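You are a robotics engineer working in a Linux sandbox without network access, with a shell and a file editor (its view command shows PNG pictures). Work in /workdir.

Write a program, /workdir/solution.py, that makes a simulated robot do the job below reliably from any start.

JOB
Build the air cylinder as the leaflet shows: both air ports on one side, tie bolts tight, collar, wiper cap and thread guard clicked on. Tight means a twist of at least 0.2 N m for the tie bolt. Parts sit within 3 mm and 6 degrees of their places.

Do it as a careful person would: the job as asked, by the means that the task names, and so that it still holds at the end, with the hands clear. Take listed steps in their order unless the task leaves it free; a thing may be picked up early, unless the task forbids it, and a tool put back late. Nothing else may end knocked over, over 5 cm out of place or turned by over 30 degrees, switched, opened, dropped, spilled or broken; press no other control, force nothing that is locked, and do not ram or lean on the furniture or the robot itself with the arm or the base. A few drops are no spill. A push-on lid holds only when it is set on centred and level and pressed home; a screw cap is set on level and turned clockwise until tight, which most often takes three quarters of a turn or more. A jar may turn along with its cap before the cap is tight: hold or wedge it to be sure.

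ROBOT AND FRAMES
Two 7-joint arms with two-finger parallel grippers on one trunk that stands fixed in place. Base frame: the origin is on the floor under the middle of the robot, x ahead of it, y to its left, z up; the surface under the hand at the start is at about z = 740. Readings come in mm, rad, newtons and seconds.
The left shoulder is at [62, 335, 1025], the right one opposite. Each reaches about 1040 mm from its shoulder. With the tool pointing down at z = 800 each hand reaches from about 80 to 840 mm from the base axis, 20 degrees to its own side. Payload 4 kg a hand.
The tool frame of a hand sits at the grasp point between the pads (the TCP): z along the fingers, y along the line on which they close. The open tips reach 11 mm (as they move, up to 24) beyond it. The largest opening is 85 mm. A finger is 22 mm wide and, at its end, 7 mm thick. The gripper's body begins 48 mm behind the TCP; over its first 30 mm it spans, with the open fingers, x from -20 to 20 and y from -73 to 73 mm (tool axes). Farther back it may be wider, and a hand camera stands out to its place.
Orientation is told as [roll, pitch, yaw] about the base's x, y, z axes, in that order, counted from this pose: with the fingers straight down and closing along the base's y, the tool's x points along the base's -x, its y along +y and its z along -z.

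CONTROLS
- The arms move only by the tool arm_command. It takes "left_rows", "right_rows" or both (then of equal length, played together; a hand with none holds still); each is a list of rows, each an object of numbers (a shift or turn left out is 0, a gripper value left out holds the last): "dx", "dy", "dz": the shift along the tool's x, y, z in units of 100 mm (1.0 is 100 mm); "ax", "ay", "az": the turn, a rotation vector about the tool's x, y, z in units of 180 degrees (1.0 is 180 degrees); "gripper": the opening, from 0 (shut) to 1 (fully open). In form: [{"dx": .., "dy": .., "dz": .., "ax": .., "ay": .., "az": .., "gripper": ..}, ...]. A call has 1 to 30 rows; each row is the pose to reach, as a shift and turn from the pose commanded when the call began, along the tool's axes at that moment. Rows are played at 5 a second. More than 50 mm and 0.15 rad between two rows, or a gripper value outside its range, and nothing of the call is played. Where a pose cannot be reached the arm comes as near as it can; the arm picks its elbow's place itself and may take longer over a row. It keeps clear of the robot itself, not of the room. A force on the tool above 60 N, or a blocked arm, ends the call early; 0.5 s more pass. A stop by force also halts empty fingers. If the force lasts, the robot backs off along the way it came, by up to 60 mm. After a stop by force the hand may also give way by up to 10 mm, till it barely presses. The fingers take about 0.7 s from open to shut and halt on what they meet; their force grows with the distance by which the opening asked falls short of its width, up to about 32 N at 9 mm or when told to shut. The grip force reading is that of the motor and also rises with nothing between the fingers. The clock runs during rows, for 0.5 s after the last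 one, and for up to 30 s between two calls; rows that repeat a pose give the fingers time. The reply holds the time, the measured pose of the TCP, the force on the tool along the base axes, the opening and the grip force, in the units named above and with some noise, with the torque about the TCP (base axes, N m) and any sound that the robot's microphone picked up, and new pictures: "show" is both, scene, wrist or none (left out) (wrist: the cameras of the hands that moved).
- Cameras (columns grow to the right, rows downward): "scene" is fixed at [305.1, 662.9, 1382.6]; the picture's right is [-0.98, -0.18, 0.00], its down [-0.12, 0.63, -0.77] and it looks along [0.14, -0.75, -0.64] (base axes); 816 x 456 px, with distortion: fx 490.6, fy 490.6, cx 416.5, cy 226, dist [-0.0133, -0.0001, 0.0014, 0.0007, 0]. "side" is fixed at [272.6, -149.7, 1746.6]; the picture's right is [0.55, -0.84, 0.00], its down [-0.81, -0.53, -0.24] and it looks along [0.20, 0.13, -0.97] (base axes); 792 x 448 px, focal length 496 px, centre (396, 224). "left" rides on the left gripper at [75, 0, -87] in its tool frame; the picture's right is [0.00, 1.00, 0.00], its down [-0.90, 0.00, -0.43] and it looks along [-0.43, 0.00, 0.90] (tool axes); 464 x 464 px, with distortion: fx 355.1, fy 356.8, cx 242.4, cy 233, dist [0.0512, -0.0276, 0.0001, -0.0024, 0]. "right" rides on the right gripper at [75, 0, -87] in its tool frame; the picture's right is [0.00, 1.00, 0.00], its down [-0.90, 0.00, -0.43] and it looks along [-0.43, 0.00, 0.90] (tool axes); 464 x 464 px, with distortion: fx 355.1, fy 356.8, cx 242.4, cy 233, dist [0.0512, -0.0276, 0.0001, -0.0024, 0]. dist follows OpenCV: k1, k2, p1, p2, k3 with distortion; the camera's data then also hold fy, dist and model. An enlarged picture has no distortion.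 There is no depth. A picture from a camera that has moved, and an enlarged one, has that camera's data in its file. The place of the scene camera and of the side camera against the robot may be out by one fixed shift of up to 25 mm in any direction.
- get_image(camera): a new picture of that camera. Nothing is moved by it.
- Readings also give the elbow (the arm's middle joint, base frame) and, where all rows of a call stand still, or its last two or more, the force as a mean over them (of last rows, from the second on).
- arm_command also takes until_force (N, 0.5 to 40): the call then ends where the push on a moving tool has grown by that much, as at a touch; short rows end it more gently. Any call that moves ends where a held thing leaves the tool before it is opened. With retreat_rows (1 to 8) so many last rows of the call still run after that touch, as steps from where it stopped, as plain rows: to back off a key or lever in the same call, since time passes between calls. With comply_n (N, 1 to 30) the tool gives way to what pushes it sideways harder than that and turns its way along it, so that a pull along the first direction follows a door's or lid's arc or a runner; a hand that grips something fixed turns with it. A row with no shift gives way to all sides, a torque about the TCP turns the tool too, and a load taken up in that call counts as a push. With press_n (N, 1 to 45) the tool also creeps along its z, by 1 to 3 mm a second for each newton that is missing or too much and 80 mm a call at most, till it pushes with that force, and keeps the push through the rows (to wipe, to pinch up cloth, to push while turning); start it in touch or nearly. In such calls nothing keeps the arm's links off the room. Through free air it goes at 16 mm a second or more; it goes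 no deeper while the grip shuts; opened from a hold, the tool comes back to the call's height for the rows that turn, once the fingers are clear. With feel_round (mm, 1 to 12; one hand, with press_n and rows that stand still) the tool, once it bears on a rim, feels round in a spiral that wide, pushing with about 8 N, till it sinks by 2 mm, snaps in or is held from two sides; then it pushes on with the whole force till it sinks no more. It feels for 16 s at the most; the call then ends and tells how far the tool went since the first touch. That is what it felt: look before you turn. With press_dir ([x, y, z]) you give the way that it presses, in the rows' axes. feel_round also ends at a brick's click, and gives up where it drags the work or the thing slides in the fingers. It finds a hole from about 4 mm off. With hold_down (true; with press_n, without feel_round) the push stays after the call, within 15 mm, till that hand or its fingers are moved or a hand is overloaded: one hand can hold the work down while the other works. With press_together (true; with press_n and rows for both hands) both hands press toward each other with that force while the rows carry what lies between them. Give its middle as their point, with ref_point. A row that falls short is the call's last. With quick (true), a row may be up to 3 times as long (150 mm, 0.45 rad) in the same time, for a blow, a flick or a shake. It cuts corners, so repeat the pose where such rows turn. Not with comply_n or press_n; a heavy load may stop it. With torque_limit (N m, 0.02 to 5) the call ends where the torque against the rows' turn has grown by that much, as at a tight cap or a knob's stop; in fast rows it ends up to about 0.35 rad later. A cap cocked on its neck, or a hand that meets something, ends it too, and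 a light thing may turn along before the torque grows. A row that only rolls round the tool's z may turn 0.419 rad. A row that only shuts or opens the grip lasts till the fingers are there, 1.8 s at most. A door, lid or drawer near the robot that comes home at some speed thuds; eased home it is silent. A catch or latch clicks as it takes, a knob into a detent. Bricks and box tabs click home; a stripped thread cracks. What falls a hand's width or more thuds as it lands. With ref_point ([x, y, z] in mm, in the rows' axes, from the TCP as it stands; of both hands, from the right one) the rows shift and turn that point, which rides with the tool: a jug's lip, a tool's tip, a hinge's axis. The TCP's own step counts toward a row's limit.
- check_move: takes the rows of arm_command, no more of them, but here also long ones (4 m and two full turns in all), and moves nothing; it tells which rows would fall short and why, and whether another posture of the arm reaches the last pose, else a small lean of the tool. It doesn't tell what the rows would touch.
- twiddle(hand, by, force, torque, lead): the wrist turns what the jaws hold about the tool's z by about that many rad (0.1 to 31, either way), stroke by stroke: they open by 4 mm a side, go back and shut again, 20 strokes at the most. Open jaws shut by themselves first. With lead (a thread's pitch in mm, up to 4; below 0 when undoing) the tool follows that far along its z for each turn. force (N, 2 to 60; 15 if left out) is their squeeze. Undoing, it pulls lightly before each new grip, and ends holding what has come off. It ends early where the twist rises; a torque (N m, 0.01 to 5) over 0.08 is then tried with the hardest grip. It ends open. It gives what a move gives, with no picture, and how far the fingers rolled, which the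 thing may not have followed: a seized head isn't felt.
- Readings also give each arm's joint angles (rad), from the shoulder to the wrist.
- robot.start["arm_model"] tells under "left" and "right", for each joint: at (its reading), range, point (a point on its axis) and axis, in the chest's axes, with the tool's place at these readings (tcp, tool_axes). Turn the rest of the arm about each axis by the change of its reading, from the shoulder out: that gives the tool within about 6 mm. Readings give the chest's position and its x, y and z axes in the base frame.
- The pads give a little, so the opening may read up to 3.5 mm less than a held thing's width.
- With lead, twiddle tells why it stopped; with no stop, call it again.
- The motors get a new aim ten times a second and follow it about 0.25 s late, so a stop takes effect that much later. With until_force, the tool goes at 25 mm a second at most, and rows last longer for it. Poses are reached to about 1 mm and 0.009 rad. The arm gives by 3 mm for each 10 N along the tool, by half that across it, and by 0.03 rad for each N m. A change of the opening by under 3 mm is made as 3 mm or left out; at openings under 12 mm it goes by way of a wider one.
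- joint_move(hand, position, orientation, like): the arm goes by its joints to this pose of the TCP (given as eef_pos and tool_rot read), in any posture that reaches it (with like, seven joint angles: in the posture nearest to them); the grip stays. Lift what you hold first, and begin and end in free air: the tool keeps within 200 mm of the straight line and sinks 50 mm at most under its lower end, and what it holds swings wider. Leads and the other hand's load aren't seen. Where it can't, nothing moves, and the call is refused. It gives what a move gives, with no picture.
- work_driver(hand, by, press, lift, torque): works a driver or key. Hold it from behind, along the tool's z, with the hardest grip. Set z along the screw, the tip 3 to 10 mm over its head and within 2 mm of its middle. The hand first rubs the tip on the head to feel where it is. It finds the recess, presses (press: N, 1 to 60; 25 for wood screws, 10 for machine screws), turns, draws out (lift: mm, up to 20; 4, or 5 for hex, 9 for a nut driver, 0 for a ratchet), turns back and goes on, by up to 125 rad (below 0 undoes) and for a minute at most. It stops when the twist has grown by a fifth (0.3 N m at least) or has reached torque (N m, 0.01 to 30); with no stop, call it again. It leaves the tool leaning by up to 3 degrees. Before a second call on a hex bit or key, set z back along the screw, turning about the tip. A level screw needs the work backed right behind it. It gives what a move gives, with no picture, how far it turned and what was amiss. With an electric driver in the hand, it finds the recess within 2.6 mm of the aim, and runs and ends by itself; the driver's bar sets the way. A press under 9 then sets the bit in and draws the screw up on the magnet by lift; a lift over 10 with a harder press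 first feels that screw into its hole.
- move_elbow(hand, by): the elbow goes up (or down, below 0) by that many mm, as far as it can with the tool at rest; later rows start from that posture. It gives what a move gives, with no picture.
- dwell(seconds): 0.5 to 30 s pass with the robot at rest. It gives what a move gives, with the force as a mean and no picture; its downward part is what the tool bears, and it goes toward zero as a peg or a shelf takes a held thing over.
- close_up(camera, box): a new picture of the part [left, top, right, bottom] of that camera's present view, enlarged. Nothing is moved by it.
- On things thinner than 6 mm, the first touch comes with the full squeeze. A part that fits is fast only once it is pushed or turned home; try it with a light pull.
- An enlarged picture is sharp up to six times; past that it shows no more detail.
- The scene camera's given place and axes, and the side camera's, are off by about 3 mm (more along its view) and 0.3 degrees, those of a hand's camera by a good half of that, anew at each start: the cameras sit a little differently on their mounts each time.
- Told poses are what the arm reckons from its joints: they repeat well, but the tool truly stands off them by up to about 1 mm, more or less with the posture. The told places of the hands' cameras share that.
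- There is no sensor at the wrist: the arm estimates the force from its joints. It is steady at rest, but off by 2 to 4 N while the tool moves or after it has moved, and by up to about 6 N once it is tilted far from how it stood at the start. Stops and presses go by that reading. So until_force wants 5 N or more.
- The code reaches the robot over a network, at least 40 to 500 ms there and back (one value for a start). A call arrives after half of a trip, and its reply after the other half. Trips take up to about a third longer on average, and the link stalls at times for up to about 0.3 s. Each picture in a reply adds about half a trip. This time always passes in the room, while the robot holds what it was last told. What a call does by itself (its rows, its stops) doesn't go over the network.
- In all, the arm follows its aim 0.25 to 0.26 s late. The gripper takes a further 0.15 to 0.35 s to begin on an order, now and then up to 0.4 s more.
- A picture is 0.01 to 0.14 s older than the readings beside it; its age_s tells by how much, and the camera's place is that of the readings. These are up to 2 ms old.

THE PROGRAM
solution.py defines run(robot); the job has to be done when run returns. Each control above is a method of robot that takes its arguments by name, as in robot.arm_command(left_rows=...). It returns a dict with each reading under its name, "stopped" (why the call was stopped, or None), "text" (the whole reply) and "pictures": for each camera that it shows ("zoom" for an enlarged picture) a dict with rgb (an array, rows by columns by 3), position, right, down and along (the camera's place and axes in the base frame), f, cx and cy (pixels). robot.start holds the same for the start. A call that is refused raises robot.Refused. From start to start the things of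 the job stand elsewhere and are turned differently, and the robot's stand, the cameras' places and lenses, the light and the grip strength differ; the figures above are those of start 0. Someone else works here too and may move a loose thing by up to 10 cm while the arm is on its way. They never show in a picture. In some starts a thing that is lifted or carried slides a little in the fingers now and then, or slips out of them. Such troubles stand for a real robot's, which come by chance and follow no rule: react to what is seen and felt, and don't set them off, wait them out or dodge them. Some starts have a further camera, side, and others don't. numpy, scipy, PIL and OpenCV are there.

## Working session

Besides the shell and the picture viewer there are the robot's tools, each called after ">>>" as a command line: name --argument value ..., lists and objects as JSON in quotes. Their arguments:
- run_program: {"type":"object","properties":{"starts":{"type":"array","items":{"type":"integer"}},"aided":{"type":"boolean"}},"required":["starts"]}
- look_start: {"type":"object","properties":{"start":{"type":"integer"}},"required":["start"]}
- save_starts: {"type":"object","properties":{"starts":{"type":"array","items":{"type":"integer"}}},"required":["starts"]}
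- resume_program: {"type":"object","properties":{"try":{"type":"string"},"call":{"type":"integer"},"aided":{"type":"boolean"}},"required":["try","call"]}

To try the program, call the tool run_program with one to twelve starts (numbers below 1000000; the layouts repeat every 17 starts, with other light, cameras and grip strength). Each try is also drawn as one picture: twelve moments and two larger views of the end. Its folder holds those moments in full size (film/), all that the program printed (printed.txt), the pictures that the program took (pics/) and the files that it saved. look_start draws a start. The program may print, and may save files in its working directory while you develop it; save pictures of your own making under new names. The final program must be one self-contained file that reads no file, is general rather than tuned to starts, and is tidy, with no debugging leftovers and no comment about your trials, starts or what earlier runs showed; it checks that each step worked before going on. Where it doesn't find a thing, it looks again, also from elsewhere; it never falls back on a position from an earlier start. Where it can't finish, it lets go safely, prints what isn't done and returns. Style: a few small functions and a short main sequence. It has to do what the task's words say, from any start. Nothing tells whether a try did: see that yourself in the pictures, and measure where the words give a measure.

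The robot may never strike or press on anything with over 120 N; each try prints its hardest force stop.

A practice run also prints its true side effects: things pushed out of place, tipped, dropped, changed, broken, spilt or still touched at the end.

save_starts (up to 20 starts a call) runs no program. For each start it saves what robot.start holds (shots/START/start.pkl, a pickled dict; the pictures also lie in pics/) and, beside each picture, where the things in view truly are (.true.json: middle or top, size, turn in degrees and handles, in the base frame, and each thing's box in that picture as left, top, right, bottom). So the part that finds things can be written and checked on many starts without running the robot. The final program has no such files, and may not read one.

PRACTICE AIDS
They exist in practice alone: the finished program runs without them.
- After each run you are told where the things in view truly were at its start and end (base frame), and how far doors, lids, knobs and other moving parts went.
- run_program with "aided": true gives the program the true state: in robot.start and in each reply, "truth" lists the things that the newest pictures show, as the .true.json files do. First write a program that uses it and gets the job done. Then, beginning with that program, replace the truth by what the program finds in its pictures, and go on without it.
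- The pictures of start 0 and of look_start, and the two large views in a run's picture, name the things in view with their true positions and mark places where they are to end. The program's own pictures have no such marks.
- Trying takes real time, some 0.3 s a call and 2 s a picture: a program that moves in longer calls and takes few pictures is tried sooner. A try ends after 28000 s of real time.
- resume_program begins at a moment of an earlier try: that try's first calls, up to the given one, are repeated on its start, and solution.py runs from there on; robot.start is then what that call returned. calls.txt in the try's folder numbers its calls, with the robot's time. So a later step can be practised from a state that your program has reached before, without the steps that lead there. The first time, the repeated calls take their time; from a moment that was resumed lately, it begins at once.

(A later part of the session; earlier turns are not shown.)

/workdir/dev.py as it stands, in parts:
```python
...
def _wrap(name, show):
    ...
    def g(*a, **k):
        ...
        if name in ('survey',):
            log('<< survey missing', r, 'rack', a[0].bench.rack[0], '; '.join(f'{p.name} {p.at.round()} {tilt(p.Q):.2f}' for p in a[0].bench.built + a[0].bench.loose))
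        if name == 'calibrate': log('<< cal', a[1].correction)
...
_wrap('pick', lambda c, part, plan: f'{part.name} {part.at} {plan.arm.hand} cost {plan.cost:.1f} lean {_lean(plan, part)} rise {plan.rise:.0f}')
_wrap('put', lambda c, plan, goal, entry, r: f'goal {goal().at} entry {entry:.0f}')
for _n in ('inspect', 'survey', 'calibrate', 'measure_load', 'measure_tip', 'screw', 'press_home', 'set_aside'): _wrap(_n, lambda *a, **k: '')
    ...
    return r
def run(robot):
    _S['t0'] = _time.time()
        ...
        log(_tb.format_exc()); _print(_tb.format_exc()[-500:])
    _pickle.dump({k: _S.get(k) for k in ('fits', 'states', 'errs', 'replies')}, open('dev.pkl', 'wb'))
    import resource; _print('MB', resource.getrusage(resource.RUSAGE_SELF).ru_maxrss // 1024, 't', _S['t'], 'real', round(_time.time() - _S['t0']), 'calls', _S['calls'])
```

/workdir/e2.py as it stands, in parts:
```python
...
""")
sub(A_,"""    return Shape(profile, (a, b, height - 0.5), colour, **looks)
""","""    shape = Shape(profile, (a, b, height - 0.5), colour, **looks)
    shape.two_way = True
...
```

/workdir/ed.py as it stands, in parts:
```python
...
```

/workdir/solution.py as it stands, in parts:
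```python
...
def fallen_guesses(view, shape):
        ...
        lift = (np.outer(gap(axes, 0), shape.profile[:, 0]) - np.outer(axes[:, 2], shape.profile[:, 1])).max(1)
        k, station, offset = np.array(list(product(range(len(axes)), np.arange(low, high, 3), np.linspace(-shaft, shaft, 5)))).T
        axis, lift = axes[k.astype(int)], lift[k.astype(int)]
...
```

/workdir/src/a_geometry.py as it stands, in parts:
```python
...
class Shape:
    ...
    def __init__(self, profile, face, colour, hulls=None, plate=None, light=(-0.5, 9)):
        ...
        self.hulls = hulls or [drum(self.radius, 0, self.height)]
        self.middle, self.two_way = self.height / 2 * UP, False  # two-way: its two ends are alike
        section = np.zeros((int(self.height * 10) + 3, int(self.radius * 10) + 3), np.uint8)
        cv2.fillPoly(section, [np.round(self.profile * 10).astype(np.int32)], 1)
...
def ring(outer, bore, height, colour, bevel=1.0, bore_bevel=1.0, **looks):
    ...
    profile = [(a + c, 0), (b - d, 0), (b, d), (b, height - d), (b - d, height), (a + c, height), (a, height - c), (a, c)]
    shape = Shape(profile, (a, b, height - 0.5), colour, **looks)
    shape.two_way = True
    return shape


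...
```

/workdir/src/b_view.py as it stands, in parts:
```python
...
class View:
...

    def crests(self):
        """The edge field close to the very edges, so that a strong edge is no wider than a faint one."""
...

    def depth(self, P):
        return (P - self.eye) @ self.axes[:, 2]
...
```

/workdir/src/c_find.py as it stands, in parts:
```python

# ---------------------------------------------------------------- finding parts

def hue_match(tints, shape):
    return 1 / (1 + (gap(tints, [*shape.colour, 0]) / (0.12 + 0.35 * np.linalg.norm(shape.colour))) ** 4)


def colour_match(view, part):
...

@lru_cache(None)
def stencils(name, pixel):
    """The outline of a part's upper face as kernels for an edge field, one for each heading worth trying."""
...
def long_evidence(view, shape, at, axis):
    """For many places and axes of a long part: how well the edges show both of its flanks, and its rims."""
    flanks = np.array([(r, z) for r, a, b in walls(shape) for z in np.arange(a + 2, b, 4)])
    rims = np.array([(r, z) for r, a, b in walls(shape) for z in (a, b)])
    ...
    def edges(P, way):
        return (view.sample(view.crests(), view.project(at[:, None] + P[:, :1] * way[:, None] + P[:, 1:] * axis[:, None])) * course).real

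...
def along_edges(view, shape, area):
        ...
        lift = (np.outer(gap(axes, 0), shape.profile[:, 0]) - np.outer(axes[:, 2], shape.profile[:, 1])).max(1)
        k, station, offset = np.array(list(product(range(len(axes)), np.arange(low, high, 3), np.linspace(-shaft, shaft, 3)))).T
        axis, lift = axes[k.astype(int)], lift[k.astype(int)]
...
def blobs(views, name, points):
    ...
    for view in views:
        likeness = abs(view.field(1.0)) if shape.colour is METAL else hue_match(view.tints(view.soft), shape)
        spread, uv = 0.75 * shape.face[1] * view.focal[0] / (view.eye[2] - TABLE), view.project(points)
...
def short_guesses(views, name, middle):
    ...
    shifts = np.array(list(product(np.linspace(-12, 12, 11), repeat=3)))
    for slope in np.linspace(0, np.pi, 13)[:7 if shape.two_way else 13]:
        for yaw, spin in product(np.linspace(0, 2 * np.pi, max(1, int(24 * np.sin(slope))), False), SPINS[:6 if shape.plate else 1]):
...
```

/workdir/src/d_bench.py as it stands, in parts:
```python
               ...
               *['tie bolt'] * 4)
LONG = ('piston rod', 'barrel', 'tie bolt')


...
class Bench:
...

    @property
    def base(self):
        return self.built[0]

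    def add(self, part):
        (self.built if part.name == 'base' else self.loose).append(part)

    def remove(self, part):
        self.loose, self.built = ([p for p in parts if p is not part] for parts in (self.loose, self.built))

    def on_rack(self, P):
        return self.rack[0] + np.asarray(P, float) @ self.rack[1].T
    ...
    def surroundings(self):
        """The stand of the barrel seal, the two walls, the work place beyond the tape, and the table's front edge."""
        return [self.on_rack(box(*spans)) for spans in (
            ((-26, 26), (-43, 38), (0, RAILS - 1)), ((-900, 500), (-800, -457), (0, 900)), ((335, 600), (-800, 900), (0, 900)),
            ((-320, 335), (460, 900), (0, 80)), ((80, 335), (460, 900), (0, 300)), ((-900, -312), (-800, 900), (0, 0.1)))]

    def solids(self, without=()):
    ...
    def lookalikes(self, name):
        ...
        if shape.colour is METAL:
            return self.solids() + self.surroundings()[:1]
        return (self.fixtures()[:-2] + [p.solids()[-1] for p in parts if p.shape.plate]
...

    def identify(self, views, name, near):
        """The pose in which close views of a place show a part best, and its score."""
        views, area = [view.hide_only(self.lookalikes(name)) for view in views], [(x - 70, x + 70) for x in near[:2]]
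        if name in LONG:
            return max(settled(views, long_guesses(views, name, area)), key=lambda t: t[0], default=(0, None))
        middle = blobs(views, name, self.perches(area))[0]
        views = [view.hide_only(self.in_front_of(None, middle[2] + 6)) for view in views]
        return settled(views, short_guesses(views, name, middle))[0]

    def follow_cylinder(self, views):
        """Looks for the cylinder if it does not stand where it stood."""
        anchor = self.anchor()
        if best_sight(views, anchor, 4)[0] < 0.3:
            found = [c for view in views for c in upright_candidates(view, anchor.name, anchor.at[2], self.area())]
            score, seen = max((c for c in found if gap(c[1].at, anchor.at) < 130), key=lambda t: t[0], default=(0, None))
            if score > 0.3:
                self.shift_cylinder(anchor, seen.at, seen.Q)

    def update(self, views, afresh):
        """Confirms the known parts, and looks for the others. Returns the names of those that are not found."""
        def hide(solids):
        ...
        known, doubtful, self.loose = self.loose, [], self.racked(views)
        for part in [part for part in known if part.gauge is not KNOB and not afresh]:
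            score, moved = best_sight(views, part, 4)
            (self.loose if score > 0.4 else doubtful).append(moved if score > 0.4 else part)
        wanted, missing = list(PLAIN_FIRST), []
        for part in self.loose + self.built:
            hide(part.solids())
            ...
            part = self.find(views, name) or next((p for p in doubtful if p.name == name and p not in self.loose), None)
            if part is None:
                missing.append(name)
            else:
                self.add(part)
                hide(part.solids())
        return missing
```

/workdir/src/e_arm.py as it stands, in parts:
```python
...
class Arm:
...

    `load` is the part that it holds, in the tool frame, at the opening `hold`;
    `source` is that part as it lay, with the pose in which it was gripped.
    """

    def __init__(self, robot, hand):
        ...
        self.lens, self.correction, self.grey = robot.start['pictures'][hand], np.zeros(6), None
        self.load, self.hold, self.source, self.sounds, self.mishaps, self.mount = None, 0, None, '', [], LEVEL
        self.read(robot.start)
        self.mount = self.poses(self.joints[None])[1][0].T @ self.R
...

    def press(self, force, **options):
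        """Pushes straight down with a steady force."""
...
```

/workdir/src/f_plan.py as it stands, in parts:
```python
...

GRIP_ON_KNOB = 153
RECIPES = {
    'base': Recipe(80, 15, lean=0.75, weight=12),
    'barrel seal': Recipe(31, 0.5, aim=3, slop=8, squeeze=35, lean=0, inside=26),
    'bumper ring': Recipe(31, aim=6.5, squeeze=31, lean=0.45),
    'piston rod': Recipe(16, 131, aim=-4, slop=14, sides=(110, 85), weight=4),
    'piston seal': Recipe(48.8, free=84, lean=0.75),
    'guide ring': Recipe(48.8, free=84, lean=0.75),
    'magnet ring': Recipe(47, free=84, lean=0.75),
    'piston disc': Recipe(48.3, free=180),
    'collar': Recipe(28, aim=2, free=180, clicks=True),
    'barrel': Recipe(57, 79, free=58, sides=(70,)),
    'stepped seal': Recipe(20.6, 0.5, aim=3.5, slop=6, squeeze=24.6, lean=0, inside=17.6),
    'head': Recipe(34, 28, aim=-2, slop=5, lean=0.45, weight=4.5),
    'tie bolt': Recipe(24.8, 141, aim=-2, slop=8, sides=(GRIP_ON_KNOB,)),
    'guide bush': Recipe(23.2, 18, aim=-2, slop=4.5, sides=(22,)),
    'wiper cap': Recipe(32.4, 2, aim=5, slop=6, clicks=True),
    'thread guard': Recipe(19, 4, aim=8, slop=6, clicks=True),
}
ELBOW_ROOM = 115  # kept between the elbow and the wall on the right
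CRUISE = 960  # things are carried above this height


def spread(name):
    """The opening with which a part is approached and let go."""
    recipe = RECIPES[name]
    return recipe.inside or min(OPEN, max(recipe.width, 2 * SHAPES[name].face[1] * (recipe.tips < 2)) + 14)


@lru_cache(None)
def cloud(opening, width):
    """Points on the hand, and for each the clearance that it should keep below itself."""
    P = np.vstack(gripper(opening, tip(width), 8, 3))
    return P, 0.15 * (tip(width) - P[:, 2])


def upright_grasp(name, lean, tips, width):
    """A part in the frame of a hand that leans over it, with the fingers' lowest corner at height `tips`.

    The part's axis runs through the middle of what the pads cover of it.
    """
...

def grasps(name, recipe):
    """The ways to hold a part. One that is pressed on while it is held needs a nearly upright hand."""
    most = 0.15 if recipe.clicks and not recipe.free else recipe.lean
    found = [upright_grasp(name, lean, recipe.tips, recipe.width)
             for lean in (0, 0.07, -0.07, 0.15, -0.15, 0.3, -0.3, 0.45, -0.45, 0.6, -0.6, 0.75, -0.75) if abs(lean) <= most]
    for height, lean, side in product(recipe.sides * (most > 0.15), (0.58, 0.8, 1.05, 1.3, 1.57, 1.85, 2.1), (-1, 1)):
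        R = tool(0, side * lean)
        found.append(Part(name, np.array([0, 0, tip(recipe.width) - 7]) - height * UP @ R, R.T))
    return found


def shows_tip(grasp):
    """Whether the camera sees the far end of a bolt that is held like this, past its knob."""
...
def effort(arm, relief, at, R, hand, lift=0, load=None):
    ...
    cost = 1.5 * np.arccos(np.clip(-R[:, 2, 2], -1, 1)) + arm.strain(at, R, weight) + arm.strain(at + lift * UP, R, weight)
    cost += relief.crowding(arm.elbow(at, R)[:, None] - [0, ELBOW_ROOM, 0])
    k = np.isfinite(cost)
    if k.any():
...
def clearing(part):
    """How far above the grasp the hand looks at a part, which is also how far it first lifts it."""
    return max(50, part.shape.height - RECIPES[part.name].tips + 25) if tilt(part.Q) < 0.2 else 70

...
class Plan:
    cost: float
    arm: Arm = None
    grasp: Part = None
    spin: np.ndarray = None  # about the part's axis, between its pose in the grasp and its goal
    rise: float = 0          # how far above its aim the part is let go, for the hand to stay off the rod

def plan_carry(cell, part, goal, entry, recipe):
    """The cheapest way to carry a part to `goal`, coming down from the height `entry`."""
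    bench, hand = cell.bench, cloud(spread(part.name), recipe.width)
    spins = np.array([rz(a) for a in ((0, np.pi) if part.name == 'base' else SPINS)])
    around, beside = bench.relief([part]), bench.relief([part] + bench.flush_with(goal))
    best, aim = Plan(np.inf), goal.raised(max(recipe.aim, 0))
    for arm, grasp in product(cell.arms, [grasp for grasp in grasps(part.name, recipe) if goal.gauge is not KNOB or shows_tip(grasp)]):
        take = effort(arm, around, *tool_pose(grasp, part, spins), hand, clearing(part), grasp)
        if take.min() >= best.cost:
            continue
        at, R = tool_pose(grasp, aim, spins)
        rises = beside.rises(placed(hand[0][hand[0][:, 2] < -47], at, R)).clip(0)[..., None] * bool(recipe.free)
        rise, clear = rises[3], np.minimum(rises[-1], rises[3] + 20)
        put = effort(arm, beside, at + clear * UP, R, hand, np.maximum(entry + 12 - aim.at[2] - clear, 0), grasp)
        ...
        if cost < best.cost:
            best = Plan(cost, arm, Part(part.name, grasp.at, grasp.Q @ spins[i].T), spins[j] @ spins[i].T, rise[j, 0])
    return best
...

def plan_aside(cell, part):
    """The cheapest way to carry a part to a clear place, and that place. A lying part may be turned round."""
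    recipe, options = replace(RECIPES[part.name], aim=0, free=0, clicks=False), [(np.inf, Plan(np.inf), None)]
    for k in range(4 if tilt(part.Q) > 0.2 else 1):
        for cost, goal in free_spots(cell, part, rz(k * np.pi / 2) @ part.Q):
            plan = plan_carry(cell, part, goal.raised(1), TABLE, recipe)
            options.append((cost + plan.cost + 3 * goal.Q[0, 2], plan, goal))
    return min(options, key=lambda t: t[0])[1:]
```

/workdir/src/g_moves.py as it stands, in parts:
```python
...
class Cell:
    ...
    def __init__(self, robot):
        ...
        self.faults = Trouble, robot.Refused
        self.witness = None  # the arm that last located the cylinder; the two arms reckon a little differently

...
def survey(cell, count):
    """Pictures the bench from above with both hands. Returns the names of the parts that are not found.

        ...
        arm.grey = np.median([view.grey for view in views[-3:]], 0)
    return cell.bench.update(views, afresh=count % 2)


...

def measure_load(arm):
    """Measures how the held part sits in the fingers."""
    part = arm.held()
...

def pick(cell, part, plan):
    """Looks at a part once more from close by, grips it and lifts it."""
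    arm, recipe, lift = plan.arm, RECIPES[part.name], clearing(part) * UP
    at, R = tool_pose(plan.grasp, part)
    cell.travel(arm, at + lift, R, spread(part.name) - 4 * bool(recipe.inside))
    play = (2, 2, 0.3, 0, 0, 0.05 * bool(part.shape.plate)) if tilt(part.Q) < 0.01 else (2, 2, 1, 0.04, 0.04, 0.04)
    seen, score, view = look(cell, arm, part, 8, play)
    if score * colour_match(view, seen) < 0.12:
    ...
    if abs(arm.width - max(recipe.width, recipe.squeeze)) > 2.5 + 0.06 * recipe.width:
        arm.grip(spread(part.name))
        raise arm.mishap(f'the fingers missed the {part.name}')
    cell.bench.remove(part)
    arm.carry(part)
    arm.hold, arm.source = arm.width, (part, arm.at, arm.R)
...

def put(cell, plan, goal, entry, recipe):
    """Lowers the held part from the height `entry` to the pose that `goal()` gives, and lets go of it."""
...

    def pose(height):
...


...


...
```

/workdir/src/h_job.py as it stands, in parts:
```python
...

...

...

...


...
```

View /workdir/m1.png

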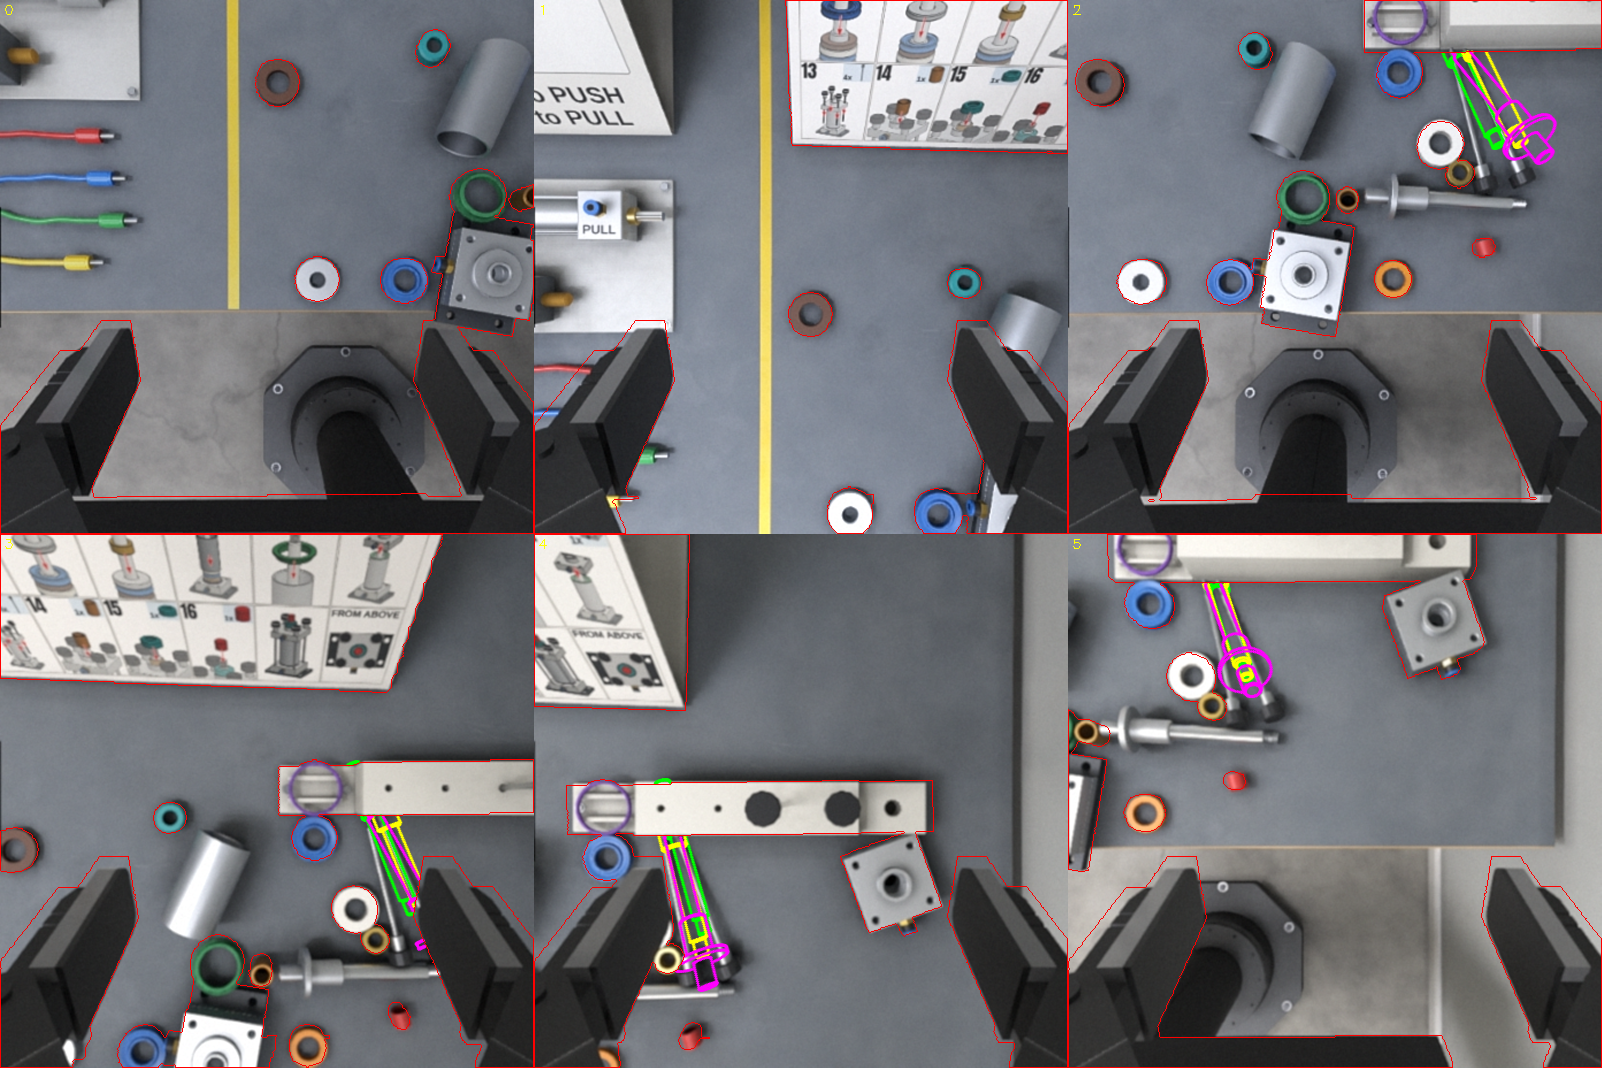

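```bash
cd /workdir; cat > t21.py <<'E'
from t20 import *
ims=[]
for d,k,mid in (('runs/038_start75',4,(523,-188,757)),('runs/038_start69',4,(449,-52,757)),('runs/038_start76',4,(458,-213,756))):
    name='piston rod'; step,call,cur=surveys_of(d)[k]
    b,corr=state(d,step); views=[View(p,corr[h]).hide_hand(hand(p)) for p,h in ((load(f),h) for f,h in cur)]
    b.update(views,0); views=[v.hide_only(b.lookalikes(name)) for v in views]; S=SHAPES[name]
    ax=np.array([rz(a)@ry(np.radians(97))@UP for a in np.radians(np.arange(0,360,1))]); at=mid-88*ax
    sc=sum(long_evidence(v,S,at,ax) for v in views); i=sc.argmax(); p=Part(name,at[i],along(ax[i]))
    print(sc.max(),[round(long_evidence(v,S,at[i:i+1],ax[i:i+1])[0]) for v in views],[round(v.in_sight(p),2) for v in views])
    s,p=settled(views,[(1,p)])[0]; print(s,p.middle,p.Q[:,2],[(round(v.search(p.shape,p.at,p.Q,1)[1],2),round(colour_match(v,p),2)) for v in views if v.in_sight(p)>0.05])
    v=max(views,key=lambda v:v.in_sight(p)); c=(v.project(p.middle)*3).astype(int).clip(260,3*464-260)
    im=draw(v,[],3.0); seg=cv2.createLineSegmentDetector().detect(v.rgb.mean(2).astype(np.uint8))[0].reshape(-1,2,2)
    im2=im.copy()
    for s in seg: cv2.line(im2,*[tuple((x*3+1).astype(int).tolist()) for x in s],(0,0,255))
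    cr=cv2.cvtColor(cv2.resize((abs(v.crests())*255).astype(np.uint8),None,fx=3,fy=3,interpolation=0),cv2.COLOR_GRAY2BGR)
    for x in (draw(v,[(p.shape,p.at,p.Q,(0,255,0))],3.0),im2,cr): ims.append(x[c[1]-240:c[1]+240,c[0]-260:c[0]+260])
montage(ims,'m1.png',3,1.0)
E
python3 t21.py | sed 's/np.float64//g'
```

```text
71.67334219242068 [0, 0, 10, 32, 3, 27] [(0.0), (0.0), (1.0), (0.94), (0.33), (0.96)]
0.3519264250268273 [ 524.47 -188.23  757.47] [-0.04 -0.99 -0.11] [((0.4), (0.96)), ((0.43), (0.95)), ((0.31), (0.99)), ((0.5), (0.8))]
58.267760678226985 [35, 0, 7, 16, 0, 0] [(0.8), (0.0), (0.92), (0.72), (0.0), (0.23)]
0.2638282247128627 [449.26 -52.79 756.24] [-0.99  0.02 -0.14] [((0.49), (0.97)), ((0.52), (0.81)), ((0.44), (0.66)), ((0.56), (0.0))]
161.9507751946054 [0, 0, 47, 49, 8, 58] [(0.0), (0.0), (1.0), (0.47), (0.18), (0.98)]
0.4092652002241649 [ 458.41 -212.09  756.18] [ 0.22 -0.97 -0.14] [((0.51), (0.93)), ((0.58), (0.96)), ((0.36), (0.99)), ((0.48), (0.8))]
```

View /workdir/m1.png

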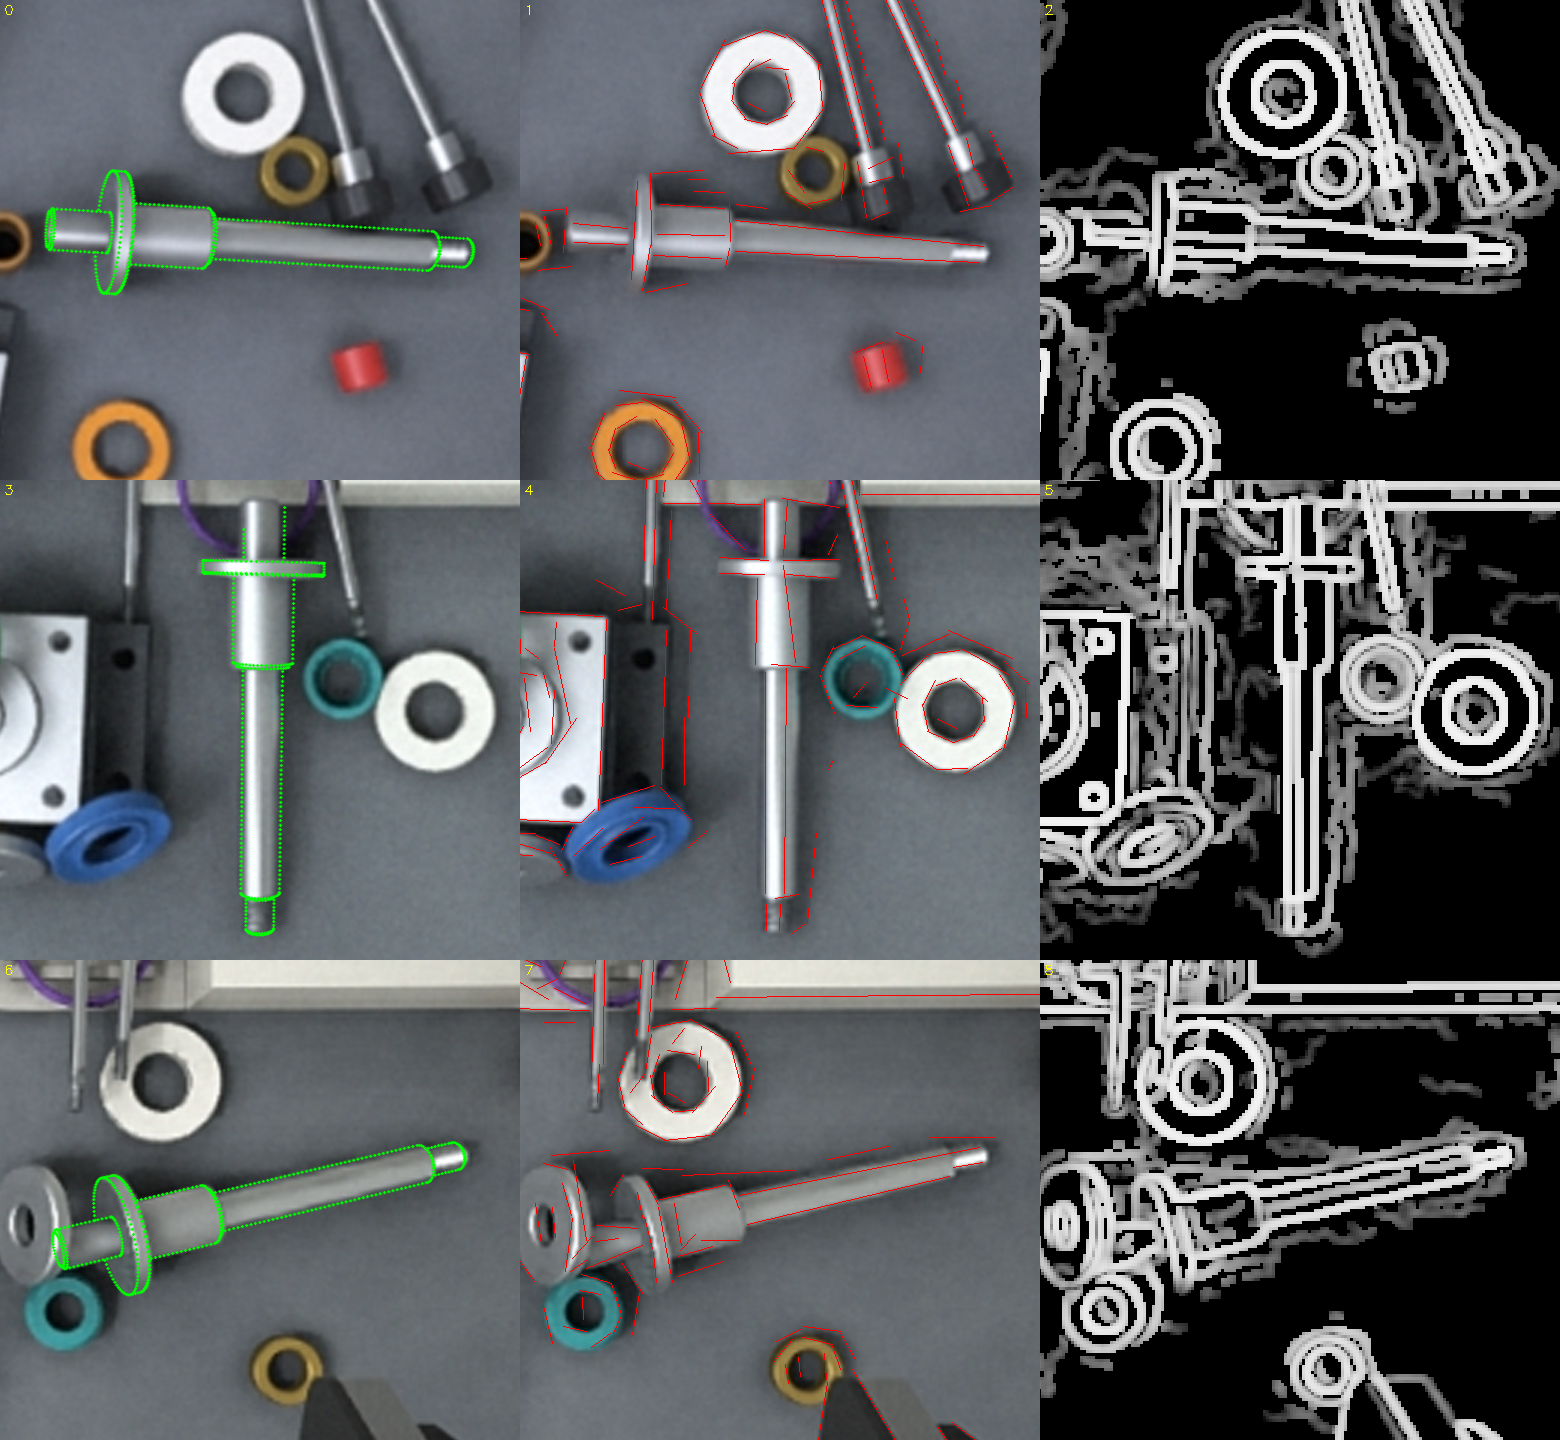

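```bash
cd /workdir; cat > e4.py <<'E'
from ed import *
between(B_,"    def crests(","    def depth(","")
sub(C_,"view.crests()","view.field(1.0)")
sub(C_,"np.linspace(-shaft, shaft, 3)","np.linspace(-shaft, shaft, 5)")
sub(C_,"flanks = np.array([(r, z) for r","flanks = np.array([(0.9 * r, z) for r")
sub(D_,"""        \"\"\"The stand of the barrel seal, the two walls, the work place beyond the tape, and the table's front edge.\"\"\"
        return [self.on_rack(box(*spans)) for spans in (
            ((-26, 26), (-43, 38), (0, RAILS - 1)), ((-900, 500), (-800, -457), (0, 900)), ((335, 600), (-800, 900), (0, 900)),
            ((-320, 335), (460, 900), (0, 80)), ((80, 335), (460, 900), (0, 300)), ((-900, -312), (-800, 900), (0, 0.1)))]
""","""        \"\"\"The stand of the barrel seal, the table's two open edges, the two walls, and the work place beyond the tape.\"\"\"
        return [self.on_rack(box(*spans)) for spans in (
            ((-26, 26), (-43, 38), (0, RAILS - 1)), ((-340, 335), (-465, -436), (0, 0.1)), ((-500, -310), (-460, 900), (0, 0.1)),
            ((-900, 500), (-800, -457), (0, 900)), ((335, 600), (-800, 900), (0, 900)),
            ((-320, 335), (460, 900), (0, 80)), ((80, 335), (460, 900), (0, 300)))]
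""")
sub(D_,"return self.solids() + self.surroundings()[:1]","return self.solids() + self.surroundings()[:3]")
E
python3 e4.py; cat > t22.py <<'E'
# cached stage A test
from t20 import *
import hashlib
def prepared(d,k):
    f=f'/tmp/prep_{d[5:]}_{k}.pkl'; step,call,cur=surveys_of(d)[k]; b,corr=state(d,step)
    views=[View(p,corr[h]).hide_hand(hand(p)) for p,h in ((load(f),h) for f,h in cur)]
    if not os.path.exists(f):
        miss=b.update(views,0); P=lambda L:[(p.name,p.at,p.Q) for p in L]
        pickle.dump((miss,b.rack,b.leaflet,P(b.loose),P(b.built),truth_at(d,call) if '038' in d else []),open(f,'wb'))
    miss,b.rack,b.leaflet,lo,bu,T=pickle.load(open(f,'rb')); b.loose,b.built=[[Part(*x) for x in L] for L in (lo,bu)]
    return b,views,miss,T
def one(spec):
    d,k,name=spec; b,views,miss,T=prepared(d,k)
    if name not in miss: return ''
    if '035_start40' in d: T=[('piston rod',np.array([697,-440,812]),40)]
    t0=time.time(); H=b.hints(views,name)
    tr=[(c,t) for n,c,t in T if n==name and not any(p.name==name and gap(p.middle,c)<8 for p in b.loose)]
    return f"{d[5:8]}_{d[-2:]}:{k} {name} {time.time()-t0:.0f}s "+(' '.join(f'[z{c[2]:.0f} tilt{t} d'+str([int(np.linalg.norm(h-c)) for h in H])+']' for c,t in tr) or str(np.round(H).tolist()))+'\n'
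if __name__=='__main__':
    D=sorted(glob.glob('runs/038_*')); specs=[]
    for a in sys.argv[1:]:
        n,ks=a.split(':'); specs+=[(d,int(k),n) for d in D for k in ks.split(',')]
        if 'rod' in n: specs+=[('runs/035_start40',0,n)]
    for r in Pool(2).imap(one,specs): print(r,end='',flush=True)
E
time OMP_NUM_THREADS=1 python3 t22.py 'piston rod:4' 'barrel:3' 'tie bolt:1,2'
```

```text
038_69:4 piston rod 20s [z757 tilt97 d[42, 226, 179]]
038_75:4 piston rod 19s [z757 tilt97 d[1, 144, 81]]
038_76:4 piston rod 18s [z756 tilt97 d[1, 194, 455]]
035_40:0 piston rod 14s [z812 tilt40 d[44, 771, 791]]
038_69:3 barrel 9s [z769 tilt90 d[1, 112, 63]]
038_73:3 barrel 9s [z769 tilt90 d[455, 58, 245]]
038_75:3 barrel 9s [z769 tilt90 d[1, 193]]
038_77:3 barrel 9s [z769 tilt90 d[2, 495, 219]]
038_68:1 tie bolt 16s [z748 tilt86 d[0, 364]]
038_68:2 tie bolt 15s [z748 tilt86 d[0, 290, 153]] [z759 tilt95 d[146, 341, 31]]
038_69:1 tie bolt 12s [z748 tilt86 d[2, 331, 97]]
038_69:2 tie bolt 10s [z748 tilt86 d[61, 5, 363]] [z761 tilt97 d[0, 64, 343]]
038_71:1 tie bolt 9s [z754 tilt92 d[1, 143, 431]]
038_71:2 tie bolt 10s [z754 tilt92 d[100, 1, 413]] [z748 tilt86 d[0, 101, 362]]
038_72:1 tie bolt 10s [z758 tilt94 d[2, 304, 449]]
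038_72:2 tie bolt 11s [z758 tilt94 d[2, 157, 392]] [z750 tilt85 d[161, 1, 241]]
038_73:1 tie bolt 10s [z748 tilt86 d[1]]
038_73:2 tie bolt 13s [z748 tilt86 d[51, 1]] [z753 tilt90 d[1, 53]]
038_75:1 tie bolt 10s [z748 tilt86 d[0, 154]]
038_75:2 tie bolt 11s [z748 tilt86 d[0]] [z748 tilt86 d[28]]
038_76:1 tie bolt 9s [z761 tilt96 d[1, 137, 84]]
038_76:2 tie bolt 11s [z761 tilt97 d[22, 173, 90]] [z760 tilt95 d[1, 191, 66]]
038_77:1 tie bolt 11s [z748 tilt86 d[0, 235, 503]]
038_77:2 tie bolt 11s [z748 tilt86 d[0, 144, 241]] [z758 tilt94 d[146, 1, 335]]
real	3m6.220s
user	5m43.778s
sys	0m12.664s
```

```bash
cd /workdir; cat > e5.py <<'E'
from ed import *
sub(A_,"        self.middle, self.two_way = self.height / 2 * UP, False  # two-way: its two ends are alike\n","        self.middle = self.height / 2 * UP\n")
sub(A_,"""    shape = Shape(profile, (a, b, height - 0.5), colour, **looks)
    shape.two_way = True
    return shape
""","""    return Shape(profile, (a, b, height - 0.5), colour, **looks)
""")
sub(A_,"""    @property
    def gauge(self):
        \"\"\"The shape by which it is measured; of a standing bolt little shows but the knob.\"\"\"
        return KNOB if self.name == 'tie bolt' and tilt(self.Q) < 0.2 else self.shape
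""","""    @property
    def upright(self):
        return tilt(self.Q) < 0.2

    @property
    def gauge(self):
        \"\"\"The shape by which it is measured; of a standing bolt little shows but the knob.\"\"\"
        return KNOB if self.name == 'tie bolt' and self.upright else self.shape
""")
sub(C_,"[:7 if shape.two_way else 13]","[:13 if name in CUPS else 7]")
sub(C_,"# ---------------------------------------------------------------- finding parts\n","""# ---------------------------------------------------------------- finding parts

LONG = ('piston rod', 'barrel', 'tie bolt')
CUPS = ('wiper cap', 'thread guard')

""")
sub(D_,"LONG = ('piston rod', 'barrel', 'tie bolt')\n","")
between(D_,"    def identify(","    def follow_cylinder(",'''    def identify(self, views, name, near):
        """The pose in which close views of a place show a part best, and its score. Standing on the table is favoured."""
        views, area = [view.hide_only(self.lookalikes(name)) for view in views], [(x - 90, x + 90) for x in near[:2]]
        if name in LONG:
            guesses = long_guesses(views, name, area)
        else:
            middle = blobs(views, name, self.perches(area))[0]
            guesses = short_guesses([view.hide_only(self.in_front_of(None, middle[2] + 6)) for view in views], name, middle)
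        found = [(score, part) for score, part in settled(views, guesses) if np.vstack(part.solids())[:, 2].min() > TABLE - 6]
        for view in views * (name != 'tie bolt'):
            found += [(1.2 * agreement(views, part), part) for _, part in upright_candidates(view, name, TABLE, area, 1)]
        score, part = max(found, key=lambda t: t[0], default=(0, None))
        if part and part.shape.plate:
            face_port(views[0], part)
        elif part and name == 'barrel' and part.Q[2, 2] < 0:
            part.reverse()
        return score, part

''')
sub(D_,"""        for part in [part for part in known if part.gauge is not KNOB and not afresh]:
            score, moved = best_sight(views, part, 4)
            (self.loose if score > 0.4 else doubtful).append(moved if score > 0.4 else part)
        wanted, missing = list(PLAIN_FIRST), []
""","""        for part in [part for part in known if part.gauge is not KNOB and not (afresh and part.upright)]:
            score, moved = best_sight(views, part, 4)
            (self.loose if score > 0.4 else doubtful).append(moved if score > 0.4 else part)
        wanted = list(PLAIN_FIRST)
""")
sub(D_,"""            if part is None:
                missing.append(name)
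            else:
                self.add(part)
                hide(part.solids())
        return missing
""","""            if part:
                self.add(part)
                hide(part.solids())
""")
sub(D_,'"""Confirms the known parts, and looks for the others. Returns the names of those that are not found."""','"""Confirms the known parts, and looks for the others standing on the table."""')
sub(D_,"    def on_rack(",'''    def missing(self):
        known = [part.name for part in self.loose + self.built]
        return [name for name in SHAPES if known.count(name) < PLAIN_FIRST.count(name)]

    def on_rack(''')
# planning
between(F_,"GRIP_ON_KNOB = 153","@lru_cache(None)\ndef cloud",'''GRIP_ON_KNOB = 153
RECIPES = {
    'base': Recipe(80, 15, lean=0.75, weight=12),
    'barrel seal': Recipe(31, 0.5, aim=3, slop=8, squeeze=35, lean=0, inside=26),
    'bumper ring': Recipe(31, aim=6.5, squeeze=31, lean=0.45),
    'piston rod': Recipe(16, 131, aim=-4, slop=14, sides=(110, 85), weight=4),
    'piston seal': Recipe(48.8, free=84, lean=0.75),
    'guide ring': Recipe(48.8, free=84, lean=0.75),
    'magnet ring': Recipe(47, free=84, lean=0.75),
    'piston disc': Recipe(48.3, free=180),
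    'collar': Recipe(28, aim=2, free=180, clicks=True),
    'barrel': Recipe(57, 79, free=58, sides=(70,)),
    'stepped seal': Recipe(20.6, 0.5, aim=3.5, slop=6, squeeze=24.6, lean=0, inside=17.6),
    'head': Recipe(34, 28, aim=-2, slop=5, lean=0.45, weight=4.5),
    'tie bolt': Recipe(24.8, 141, aim=-2, slop=8, sides=(GRIP_ON_KNOB,)),
    'guide bush': Recipe(23.2, 18, aim=-2, slop=4.5, sides=(22,)),
    'wiper cap': Recipe(32.4, 2, aim=5, slop=6, clicks=True),
    'thread guard': Recipe(19, 4, aim=8, slop=6, clicks=True),
}
# Further holds on a fallen part, which only serve to set it down elsewhere.
SPARE_HOLDS = {
    'bumper ring': Recipe(31, squeeze=31, sides=(9,)),
    'piston seal': Recipe(48.8, sides=(9,)),
    'guide ring': Recipe(48.8, sides=(9,)),
    'magnet ring': Recipe(47, sides=(8,)),
    'piston disc': Recipe(48.3, sides=(8,)),
    'collar': Recipe(28, sides=(10,)),
    'barrel': Recipe(57, 79, sides=(48,)),
    'tie bolt': Recipe(6, 141, lean=-1, sides=(115, 85, 55)),
    'guide bush': Recipe(23.2, 18, sides=(14,)),
    'wiper cap': Recipe(32.4, 2, sides=(1, 6.5, 12)),
    'thread guard': Recipe(19, 4, sides=(4, 9, 13.5)),
}
ELBOW_ROOM = 115  # kept between the elbow and the wall on the right
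CRUISE = 960  # things are carried above this height


def spread(name, recipe):
    """The opening with which a part is approached and let go."""
    return recipe.inside or min(OPEN, max(recipe.width, 2 * SHAPES[name].face[1] * (recipe.tips < 2)) + 14)


''')
between(F_,"def grasps(","def shows_tip(",'''def grasps(name, recipe):
    """The ways to hold a part, with their costs. One that is pressed on while it is held needs a nearly upright hand."""
    most = 0.15 if recipe.clicks and not recipe.free else recipe.lean
    found = [(0, upright_grasp(name, lean, recipe.tips, recipe.width))
             for lean in (0, 0.07, -0.07, 0.15, -0.15, 0.3, -0.3, 0.45, -0.45, 0.6, -0.6, 0.75, -0.75) if abs(lean) <= most]
    for depth, height, lean, side in product((7, 3), recipe.sides, np.radians(np.arange(30, 140, 15)), (-1, 1)):
        R = tool(0, side * lean)
        found.append((3.5 - depth / 2, Part(name, np.array([0, 0, tip(recipe.width) - depth]) - height * UP @ R, R.T)))
    return found


''')
sub(F_,"""    cost += relief.crowding(arm.elbow(at, R)[:, None] - [0, ELBOW_ROOM, 0])
""","""    cost += relief.crowding(arm.elbow(at, R)[:, None] - [0, ELBOW_ROOM, 0]) + np.where(abs(R[:, 2, 1]) < 0.3, 0, np.inf)
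""")
sub(F_,"+ 25) if tilt(part.Q) < 0.2 else 70","+ 25) if part.upright else 70")
sub(F_,"""    arm: Arm = None
""","""    arm: Arm = None
    recipe: Recipe = None
""")
between(F_,"def plan_carry(","        at, R = tool_pose(grasp, aim, spins)",'''def plan_carry(cell, part, goal, entry, recipe):
    """The cheapest way to carry a part to `goal`, coming down from the height `entry`."""
    bench, hand = cell.bench, cloud(spread(part.name, recipe), recipe.width)
    spins = np.array([rz(a) for a in ((0, np.pi) if part.name == 'base' else SPINS)])
    around, beside = bench.relief([part]), bench.relief([part] + bench.flush_with(goal))
    best, aim = Plan(np.inf), goal.raised(max(recipe.aim, 0))
    for (dislike, grasp), arm in product(grasps(part.name, recipe), cell.arms):
        if goal.gauge is KNOB and not shows_tip(grasp):
            continue
        take = dislike + effort(arm, around, *tool_pose(grasp, part, spins), hand, clearing(part), grasp)
        if take.min() >= best.cost:
            continue
''')
sub(F_,"best = Plan(cost, arm, Part(","best = Plan(cost, arm, recipe, Part(")
between(F_,"def plan_aside(",None,'''def plan_aside(cell, part):
    """The cheapest way to carry a part to a clear place, and that place.

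    It is stood up there if it can be. A ring may be let go aslant, to fall flat; other parts may be laid down.
    """
    slant = np.pi / 2 if part.shape.height > part.shape.radius or tilt(part.Q) > 2 else 0.6
    poses = [(0, rz(heading(part.Q)))] * (part.name != 'tie bolt')
    poses += [(12 + 3 * np.cos(yaw), rz(yaw) @ ry(slant)) for yaw in SPINS[::6] if not part.upright]
    recipes = [replace(RECIPES[part.name], aim=0, free=0, clicks=False)]
    recipes += [SPARE_HOLDS[part.name]] if part.name in SPARE_HOLDS and not part.upright else []
    best = np.inf, Plan(np.inf), None
    for dislike, Q in sorted(poses, key=lambda t: t[0]):
        for (cost, goal), recipe in product(free_spots(cell, part, Q), recipes):
            if dislike + cost < best[0]:
                plan = plan_carry(cell, part, goal.raised(1), TABLE, recipe)
                best = min(best, (dislike + cost + plan.cost, plan, goal), key=lambda t: t[0])
    return best[1:]
''')
# moves
sub(E_,"""    `load` is the part that it holds, in the tool frame, at the opening `hold`;
    `source` is that part as it lay, with the pose in which it was gripped.
""","""    `load` is the part that it holds, in the tool frame, at the opening `hold`; `release` is the opening that lets it go;
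    `source` is that part as it lay, with the pose in which it was gripped.
""")
sub(E_,"""        self.load, self.hold, self.source, self.sounds, self.mishaps, self.mount = None, 0, None, '', [], LEVEL
""","""        self.load, self.hold, self.release, self.source = None, 0, OPEN, None
        self.sounds, self.mishaps, self.mount = '', [], LEVEL
""")
sub(G_,"""        self.witness = None ""","""        self.views = []      # those of the last survey
        self.witness = None """)
sub(G_,'"""Pictures the bench from above with both hands. Returns the names of the parts that are not found.','"""Pictures the bench from above with both hands, and takes note of what stands where.')
sub(G_,"    return cell.bench.update(views, afresh=count % 2)\n",'''    cell.views = views
    cell.bench.update(views, afresh=count % 2)


def examine(cell, name, near):
    """Looks at a place from three sides. Returns the part in whatever pose it has there, or None."""
    rounds = [[plan_look(cell, [arm], near, yaws[:6], (0.1, 0.3, -0.1, -0.3), (300, 340, 380)) for yaws in np.split(SPINS, 3)]
              for arm in cell.arms]
    views = []
    for cost, arm, at, R in min(rounds, key=lambda looks: sum(min(look[0], 30) for look in looks)):
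        if np.isfinite(cost):
            cell.travel(arm, at, R, OPEN)
            views.append(arm.zoom(near[None], 130))
    score, part = cell.bench.identify(views, name, near) if views else (0, None)
    return part if score > 0.22 else None


def retrieve(cell, name):
    """Finds out where and how the loose parts of this name lie, after one may have been dropped or knocked over."""
    bench = cell.bench
    doubtful = [part for part in bench.loose if part.name == name and part.gauge is not KNOB]
    for part in doubtful[:]:
        bench.remove(part)
        seen = examine(cell, name, part.middle)
        if seen:
            bench.add(seen)
            doubtful.remove(part)
    for near in bench.hints(cell.views, name) if name in bench.missing() else []:
        seen = name in bench.missing() and examine(cell, name, near)
        if seen:
            bench.add(seen)
    for part in doubtful:
        if name in bench.missing():
            bench.add(part)
''')
between(G_,"def pick(","    play = (2, 2, 0.3",'''def pick(cell, part, plan):
    """Looks at a part once more from close by, grips it and lifts it."""
    arm, recipe, lift = plan.arm, plan.recipe, clearing(part) * UP
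    at, R = tool_pose(plan.grasp, part)
    arm.release = spread(part.name, recipe)
    cell.travel(arm, at + lift, R, arm.release - 4 * bool(recipe.inside))
''')
sub(G_,"""        arm.grip(spread(part.name))
        raise arm.mishap(f'the fingers missed""","""        arm.grip(arm.release)
        raise arm.mishap(f'the fingers missed""")
sub(G_,'''def put(cell, plan, goal, entry, recipe):
    """Lowers the held part from the height `entry` to the pose that `goal()` gives, and lets go of it."""
    arm, name = plan.arm, plan.arm.load.name
''','''def put(cell, plan, goal, entry):
    """Lowers the held part from the height `entry` to the pose that `goal()` gives, and lets go of it."""
    arm, recipe, name = plan.arm, plan.recipe, plan.arm.load.name
''')
sub(G_,"""        measure_load(arm)
        if cell.bench.flush""","""        if goal().upright:
            measure_load(arm)
        if cell.bench.flush""")
sub(G_,"""    arm.grip(spread(name))
    arm.rise(25)
""","""    arm.let_go()
""")
sub(G_,"""    put(cell, plan, lambda: goal, goal.at[2], replace(RECIPES[part.name], aim=-3, slop=8, free=0, clicks=False))
    cell.bench.add(goal)
""","""    put(cell, replace(plan, recipe=replace(plan.recipe, aim=-3, slop=8 if goal.upright else 20)), lambda: goal, goal.at[2])
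    cell.bench.add(goal if goal.upright else examine(cell, goal.name, goal.middle) or goal)
""")
sub(G_,"""            arm.grip(spread(part.name))
            cell.bench.add(part)
            arm.rise(25)
""","""            cell.bench.add(part)
            arm.let_go()


def set_down(cell):
    \"\"\"Lowers whatever is still held onto what is below it.\"\"\"
    for arm in cell.arms:
        if arm.load:
            arm.move(arm.at - (arm.held().at[2] - TABLE) * UP, step=5, touch=6)
            arm.let_go()
""")
sub(E_,"    def press(",'''    def let_go(self):
        self.grip(self.release)
        self.rise(25)

    def press(''')
# job
between(H_,"def fetch(","def mount(",'''def best_plan(cell, parts, goal, entry):
    """The plan for that one of the parts which is best brought to the goal, and the part. A fallen one comes first."""
    options = [(plan_carry(cell, part, goal, entry, RECIPES[part.name]), part) for part in parts]
    return min(options, key=lambda t: t[0].cost + 12 * t[1].upright)


def fetch(cell, goal, astray=None):
    """Carries a loose part to the cylinder; by way of the table if it has fallen over, or if one arm can't.

    `astray` is a part that sits badly on the cylinder, and is to be set on anew.
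    """
    bench, name = cell.bench, goal().name
    entry = max(s[:, 2].max() for part in bench.built for s in part.solids())
    if not astray and name in bench.missing():
        raise Trouble(f'a {name} is not found')
    for detours_left in (2, 1, 0):
        plan, part = best_plan(cell, [astray] if astray else [part for part in bench.loose if part.name == name], goal(), entry)
        bar = plan.cost + 8 if not part.upright and name != 'tie bolt' else plan.cost - 6
        if astray or bar < 2 or not detours_left:
            break
        detour, spot = plan_aside(cell, part)
        if detour.cost + 12 * (not spot or not spot.upright) >= bar:
            break
        set_aside(cell, part, detour, spot)
    if plan.arm is None:
        if name in ('barrel', 'guide bush') and tilt(part.Q) > 1.3:
            part.reverse()
        raise Trouble(f'no arm can bring the {name} to the cylinder')
    if cell.witness is not plan.arm:
        view_cylinder(cell, [plan.arm], bench.anchor().point([0, 0, 40]))
    pick(cell, part, plan)
    put(cell, plan, goal, entry)


''')
sub(H_,"""        fetch(cell, goal, part)
""","""        if attempt and part is None:
            retrieve(cell, name)
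        fetch(cell, goal, part)
""")
sub(H_,"""    missing = survey(cell, attempt)
    if missing:
        raise Trouble('not found: ' + ', '.join(missing))
""","""    survey(cell, attempt)
    for name in cell.bench.missing() * bool(cell.bench.built):
        retrieve(cell, name)
    if cell.bench.missing():
        raise Trouble('not found: ' + ', '.join(cell.bench.missing()))
""")
between(H_,"def leave(","def run(",'''def leave(cell):
    """Lets go of whatever is held, and takes the hands clear."""
    for step in (put_back, set_down, Cell.park):
        try:
            step(cell)
        except cell.faults as fault:
            print(f'Trouble: {fault}')


''')
E
python3 e5.py; sed -i "s/lambda c, plan, goal, entry, r: /lambda c, plan, goal, entry: /; s/log('<< survey missing', r, /log('<< survey missing', a[0].bench.missing(), /" dev.py
cat >> dev.py <<'E'
_identify = Bench.identify
def _identify2(self, views, name, near):
    t0 = _time.time(); r = _identify(self, views, name, near)
    log(f'<< identify {name} near {np.round(near)} views {len(views)} score {r[0]:.2f}', r[1] and (r[1].middle, r[1].Q[:, 2]), f'{_time.time() - t0:.0f}s')
    P = lambda L: [(p.name, p.at, p.Q) for p in L]
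    _S.setdefault('exams', []).append(dict(call=_S['calls'], name=name, near=near, score=r[0], part=r[1] and (r[1].at, r[1].Q), bench=(self.rack, self.leaflet, P(self.loose), P(self.built)),
        views=[(v.told, v.eye, v.axes, v.grey, np.packbits(v.hand)) for v in views]))
    return r
Bench.identify = _identify2
_plan_aside = plan_aside
def plan_aside(cell, part):
    t0 = _time.time(); r = _plan_aside(cell, part)
    log(f'<< plan_aside {part.name} cost {r[0].cost:.1f}', r[1] and (r[1].at, r[1].Q[:, 2], r[0].recipe.width), f'{_time.time() - t0:.0f}s'); return r
_best_plan = best_plan
def best_plan(*a):
    t0 = _time.time(); r = _best_plan(*a); log(f'<< best_plan cost {r[0].cost:.1f} {_time.time() - t0:.0f}s'); return r
E
sed -i "s/('fits', 'states', 'errs', 'replies')/('fits', 'states', 'errs', 'replies', 'exams')/" dev.py; grep -n "spread(" src/*.py; python3 build.py
```

```text
src/f_plan.py:58:def spread(name, recipe):
src/f_plan.py:149:    bench, hand = cell.bench, cloud(spread(part.name, recipe), recipe.width)
src/g_moves.py:193:    arm.release = spread(part.name, recipe)
1876 lines
```

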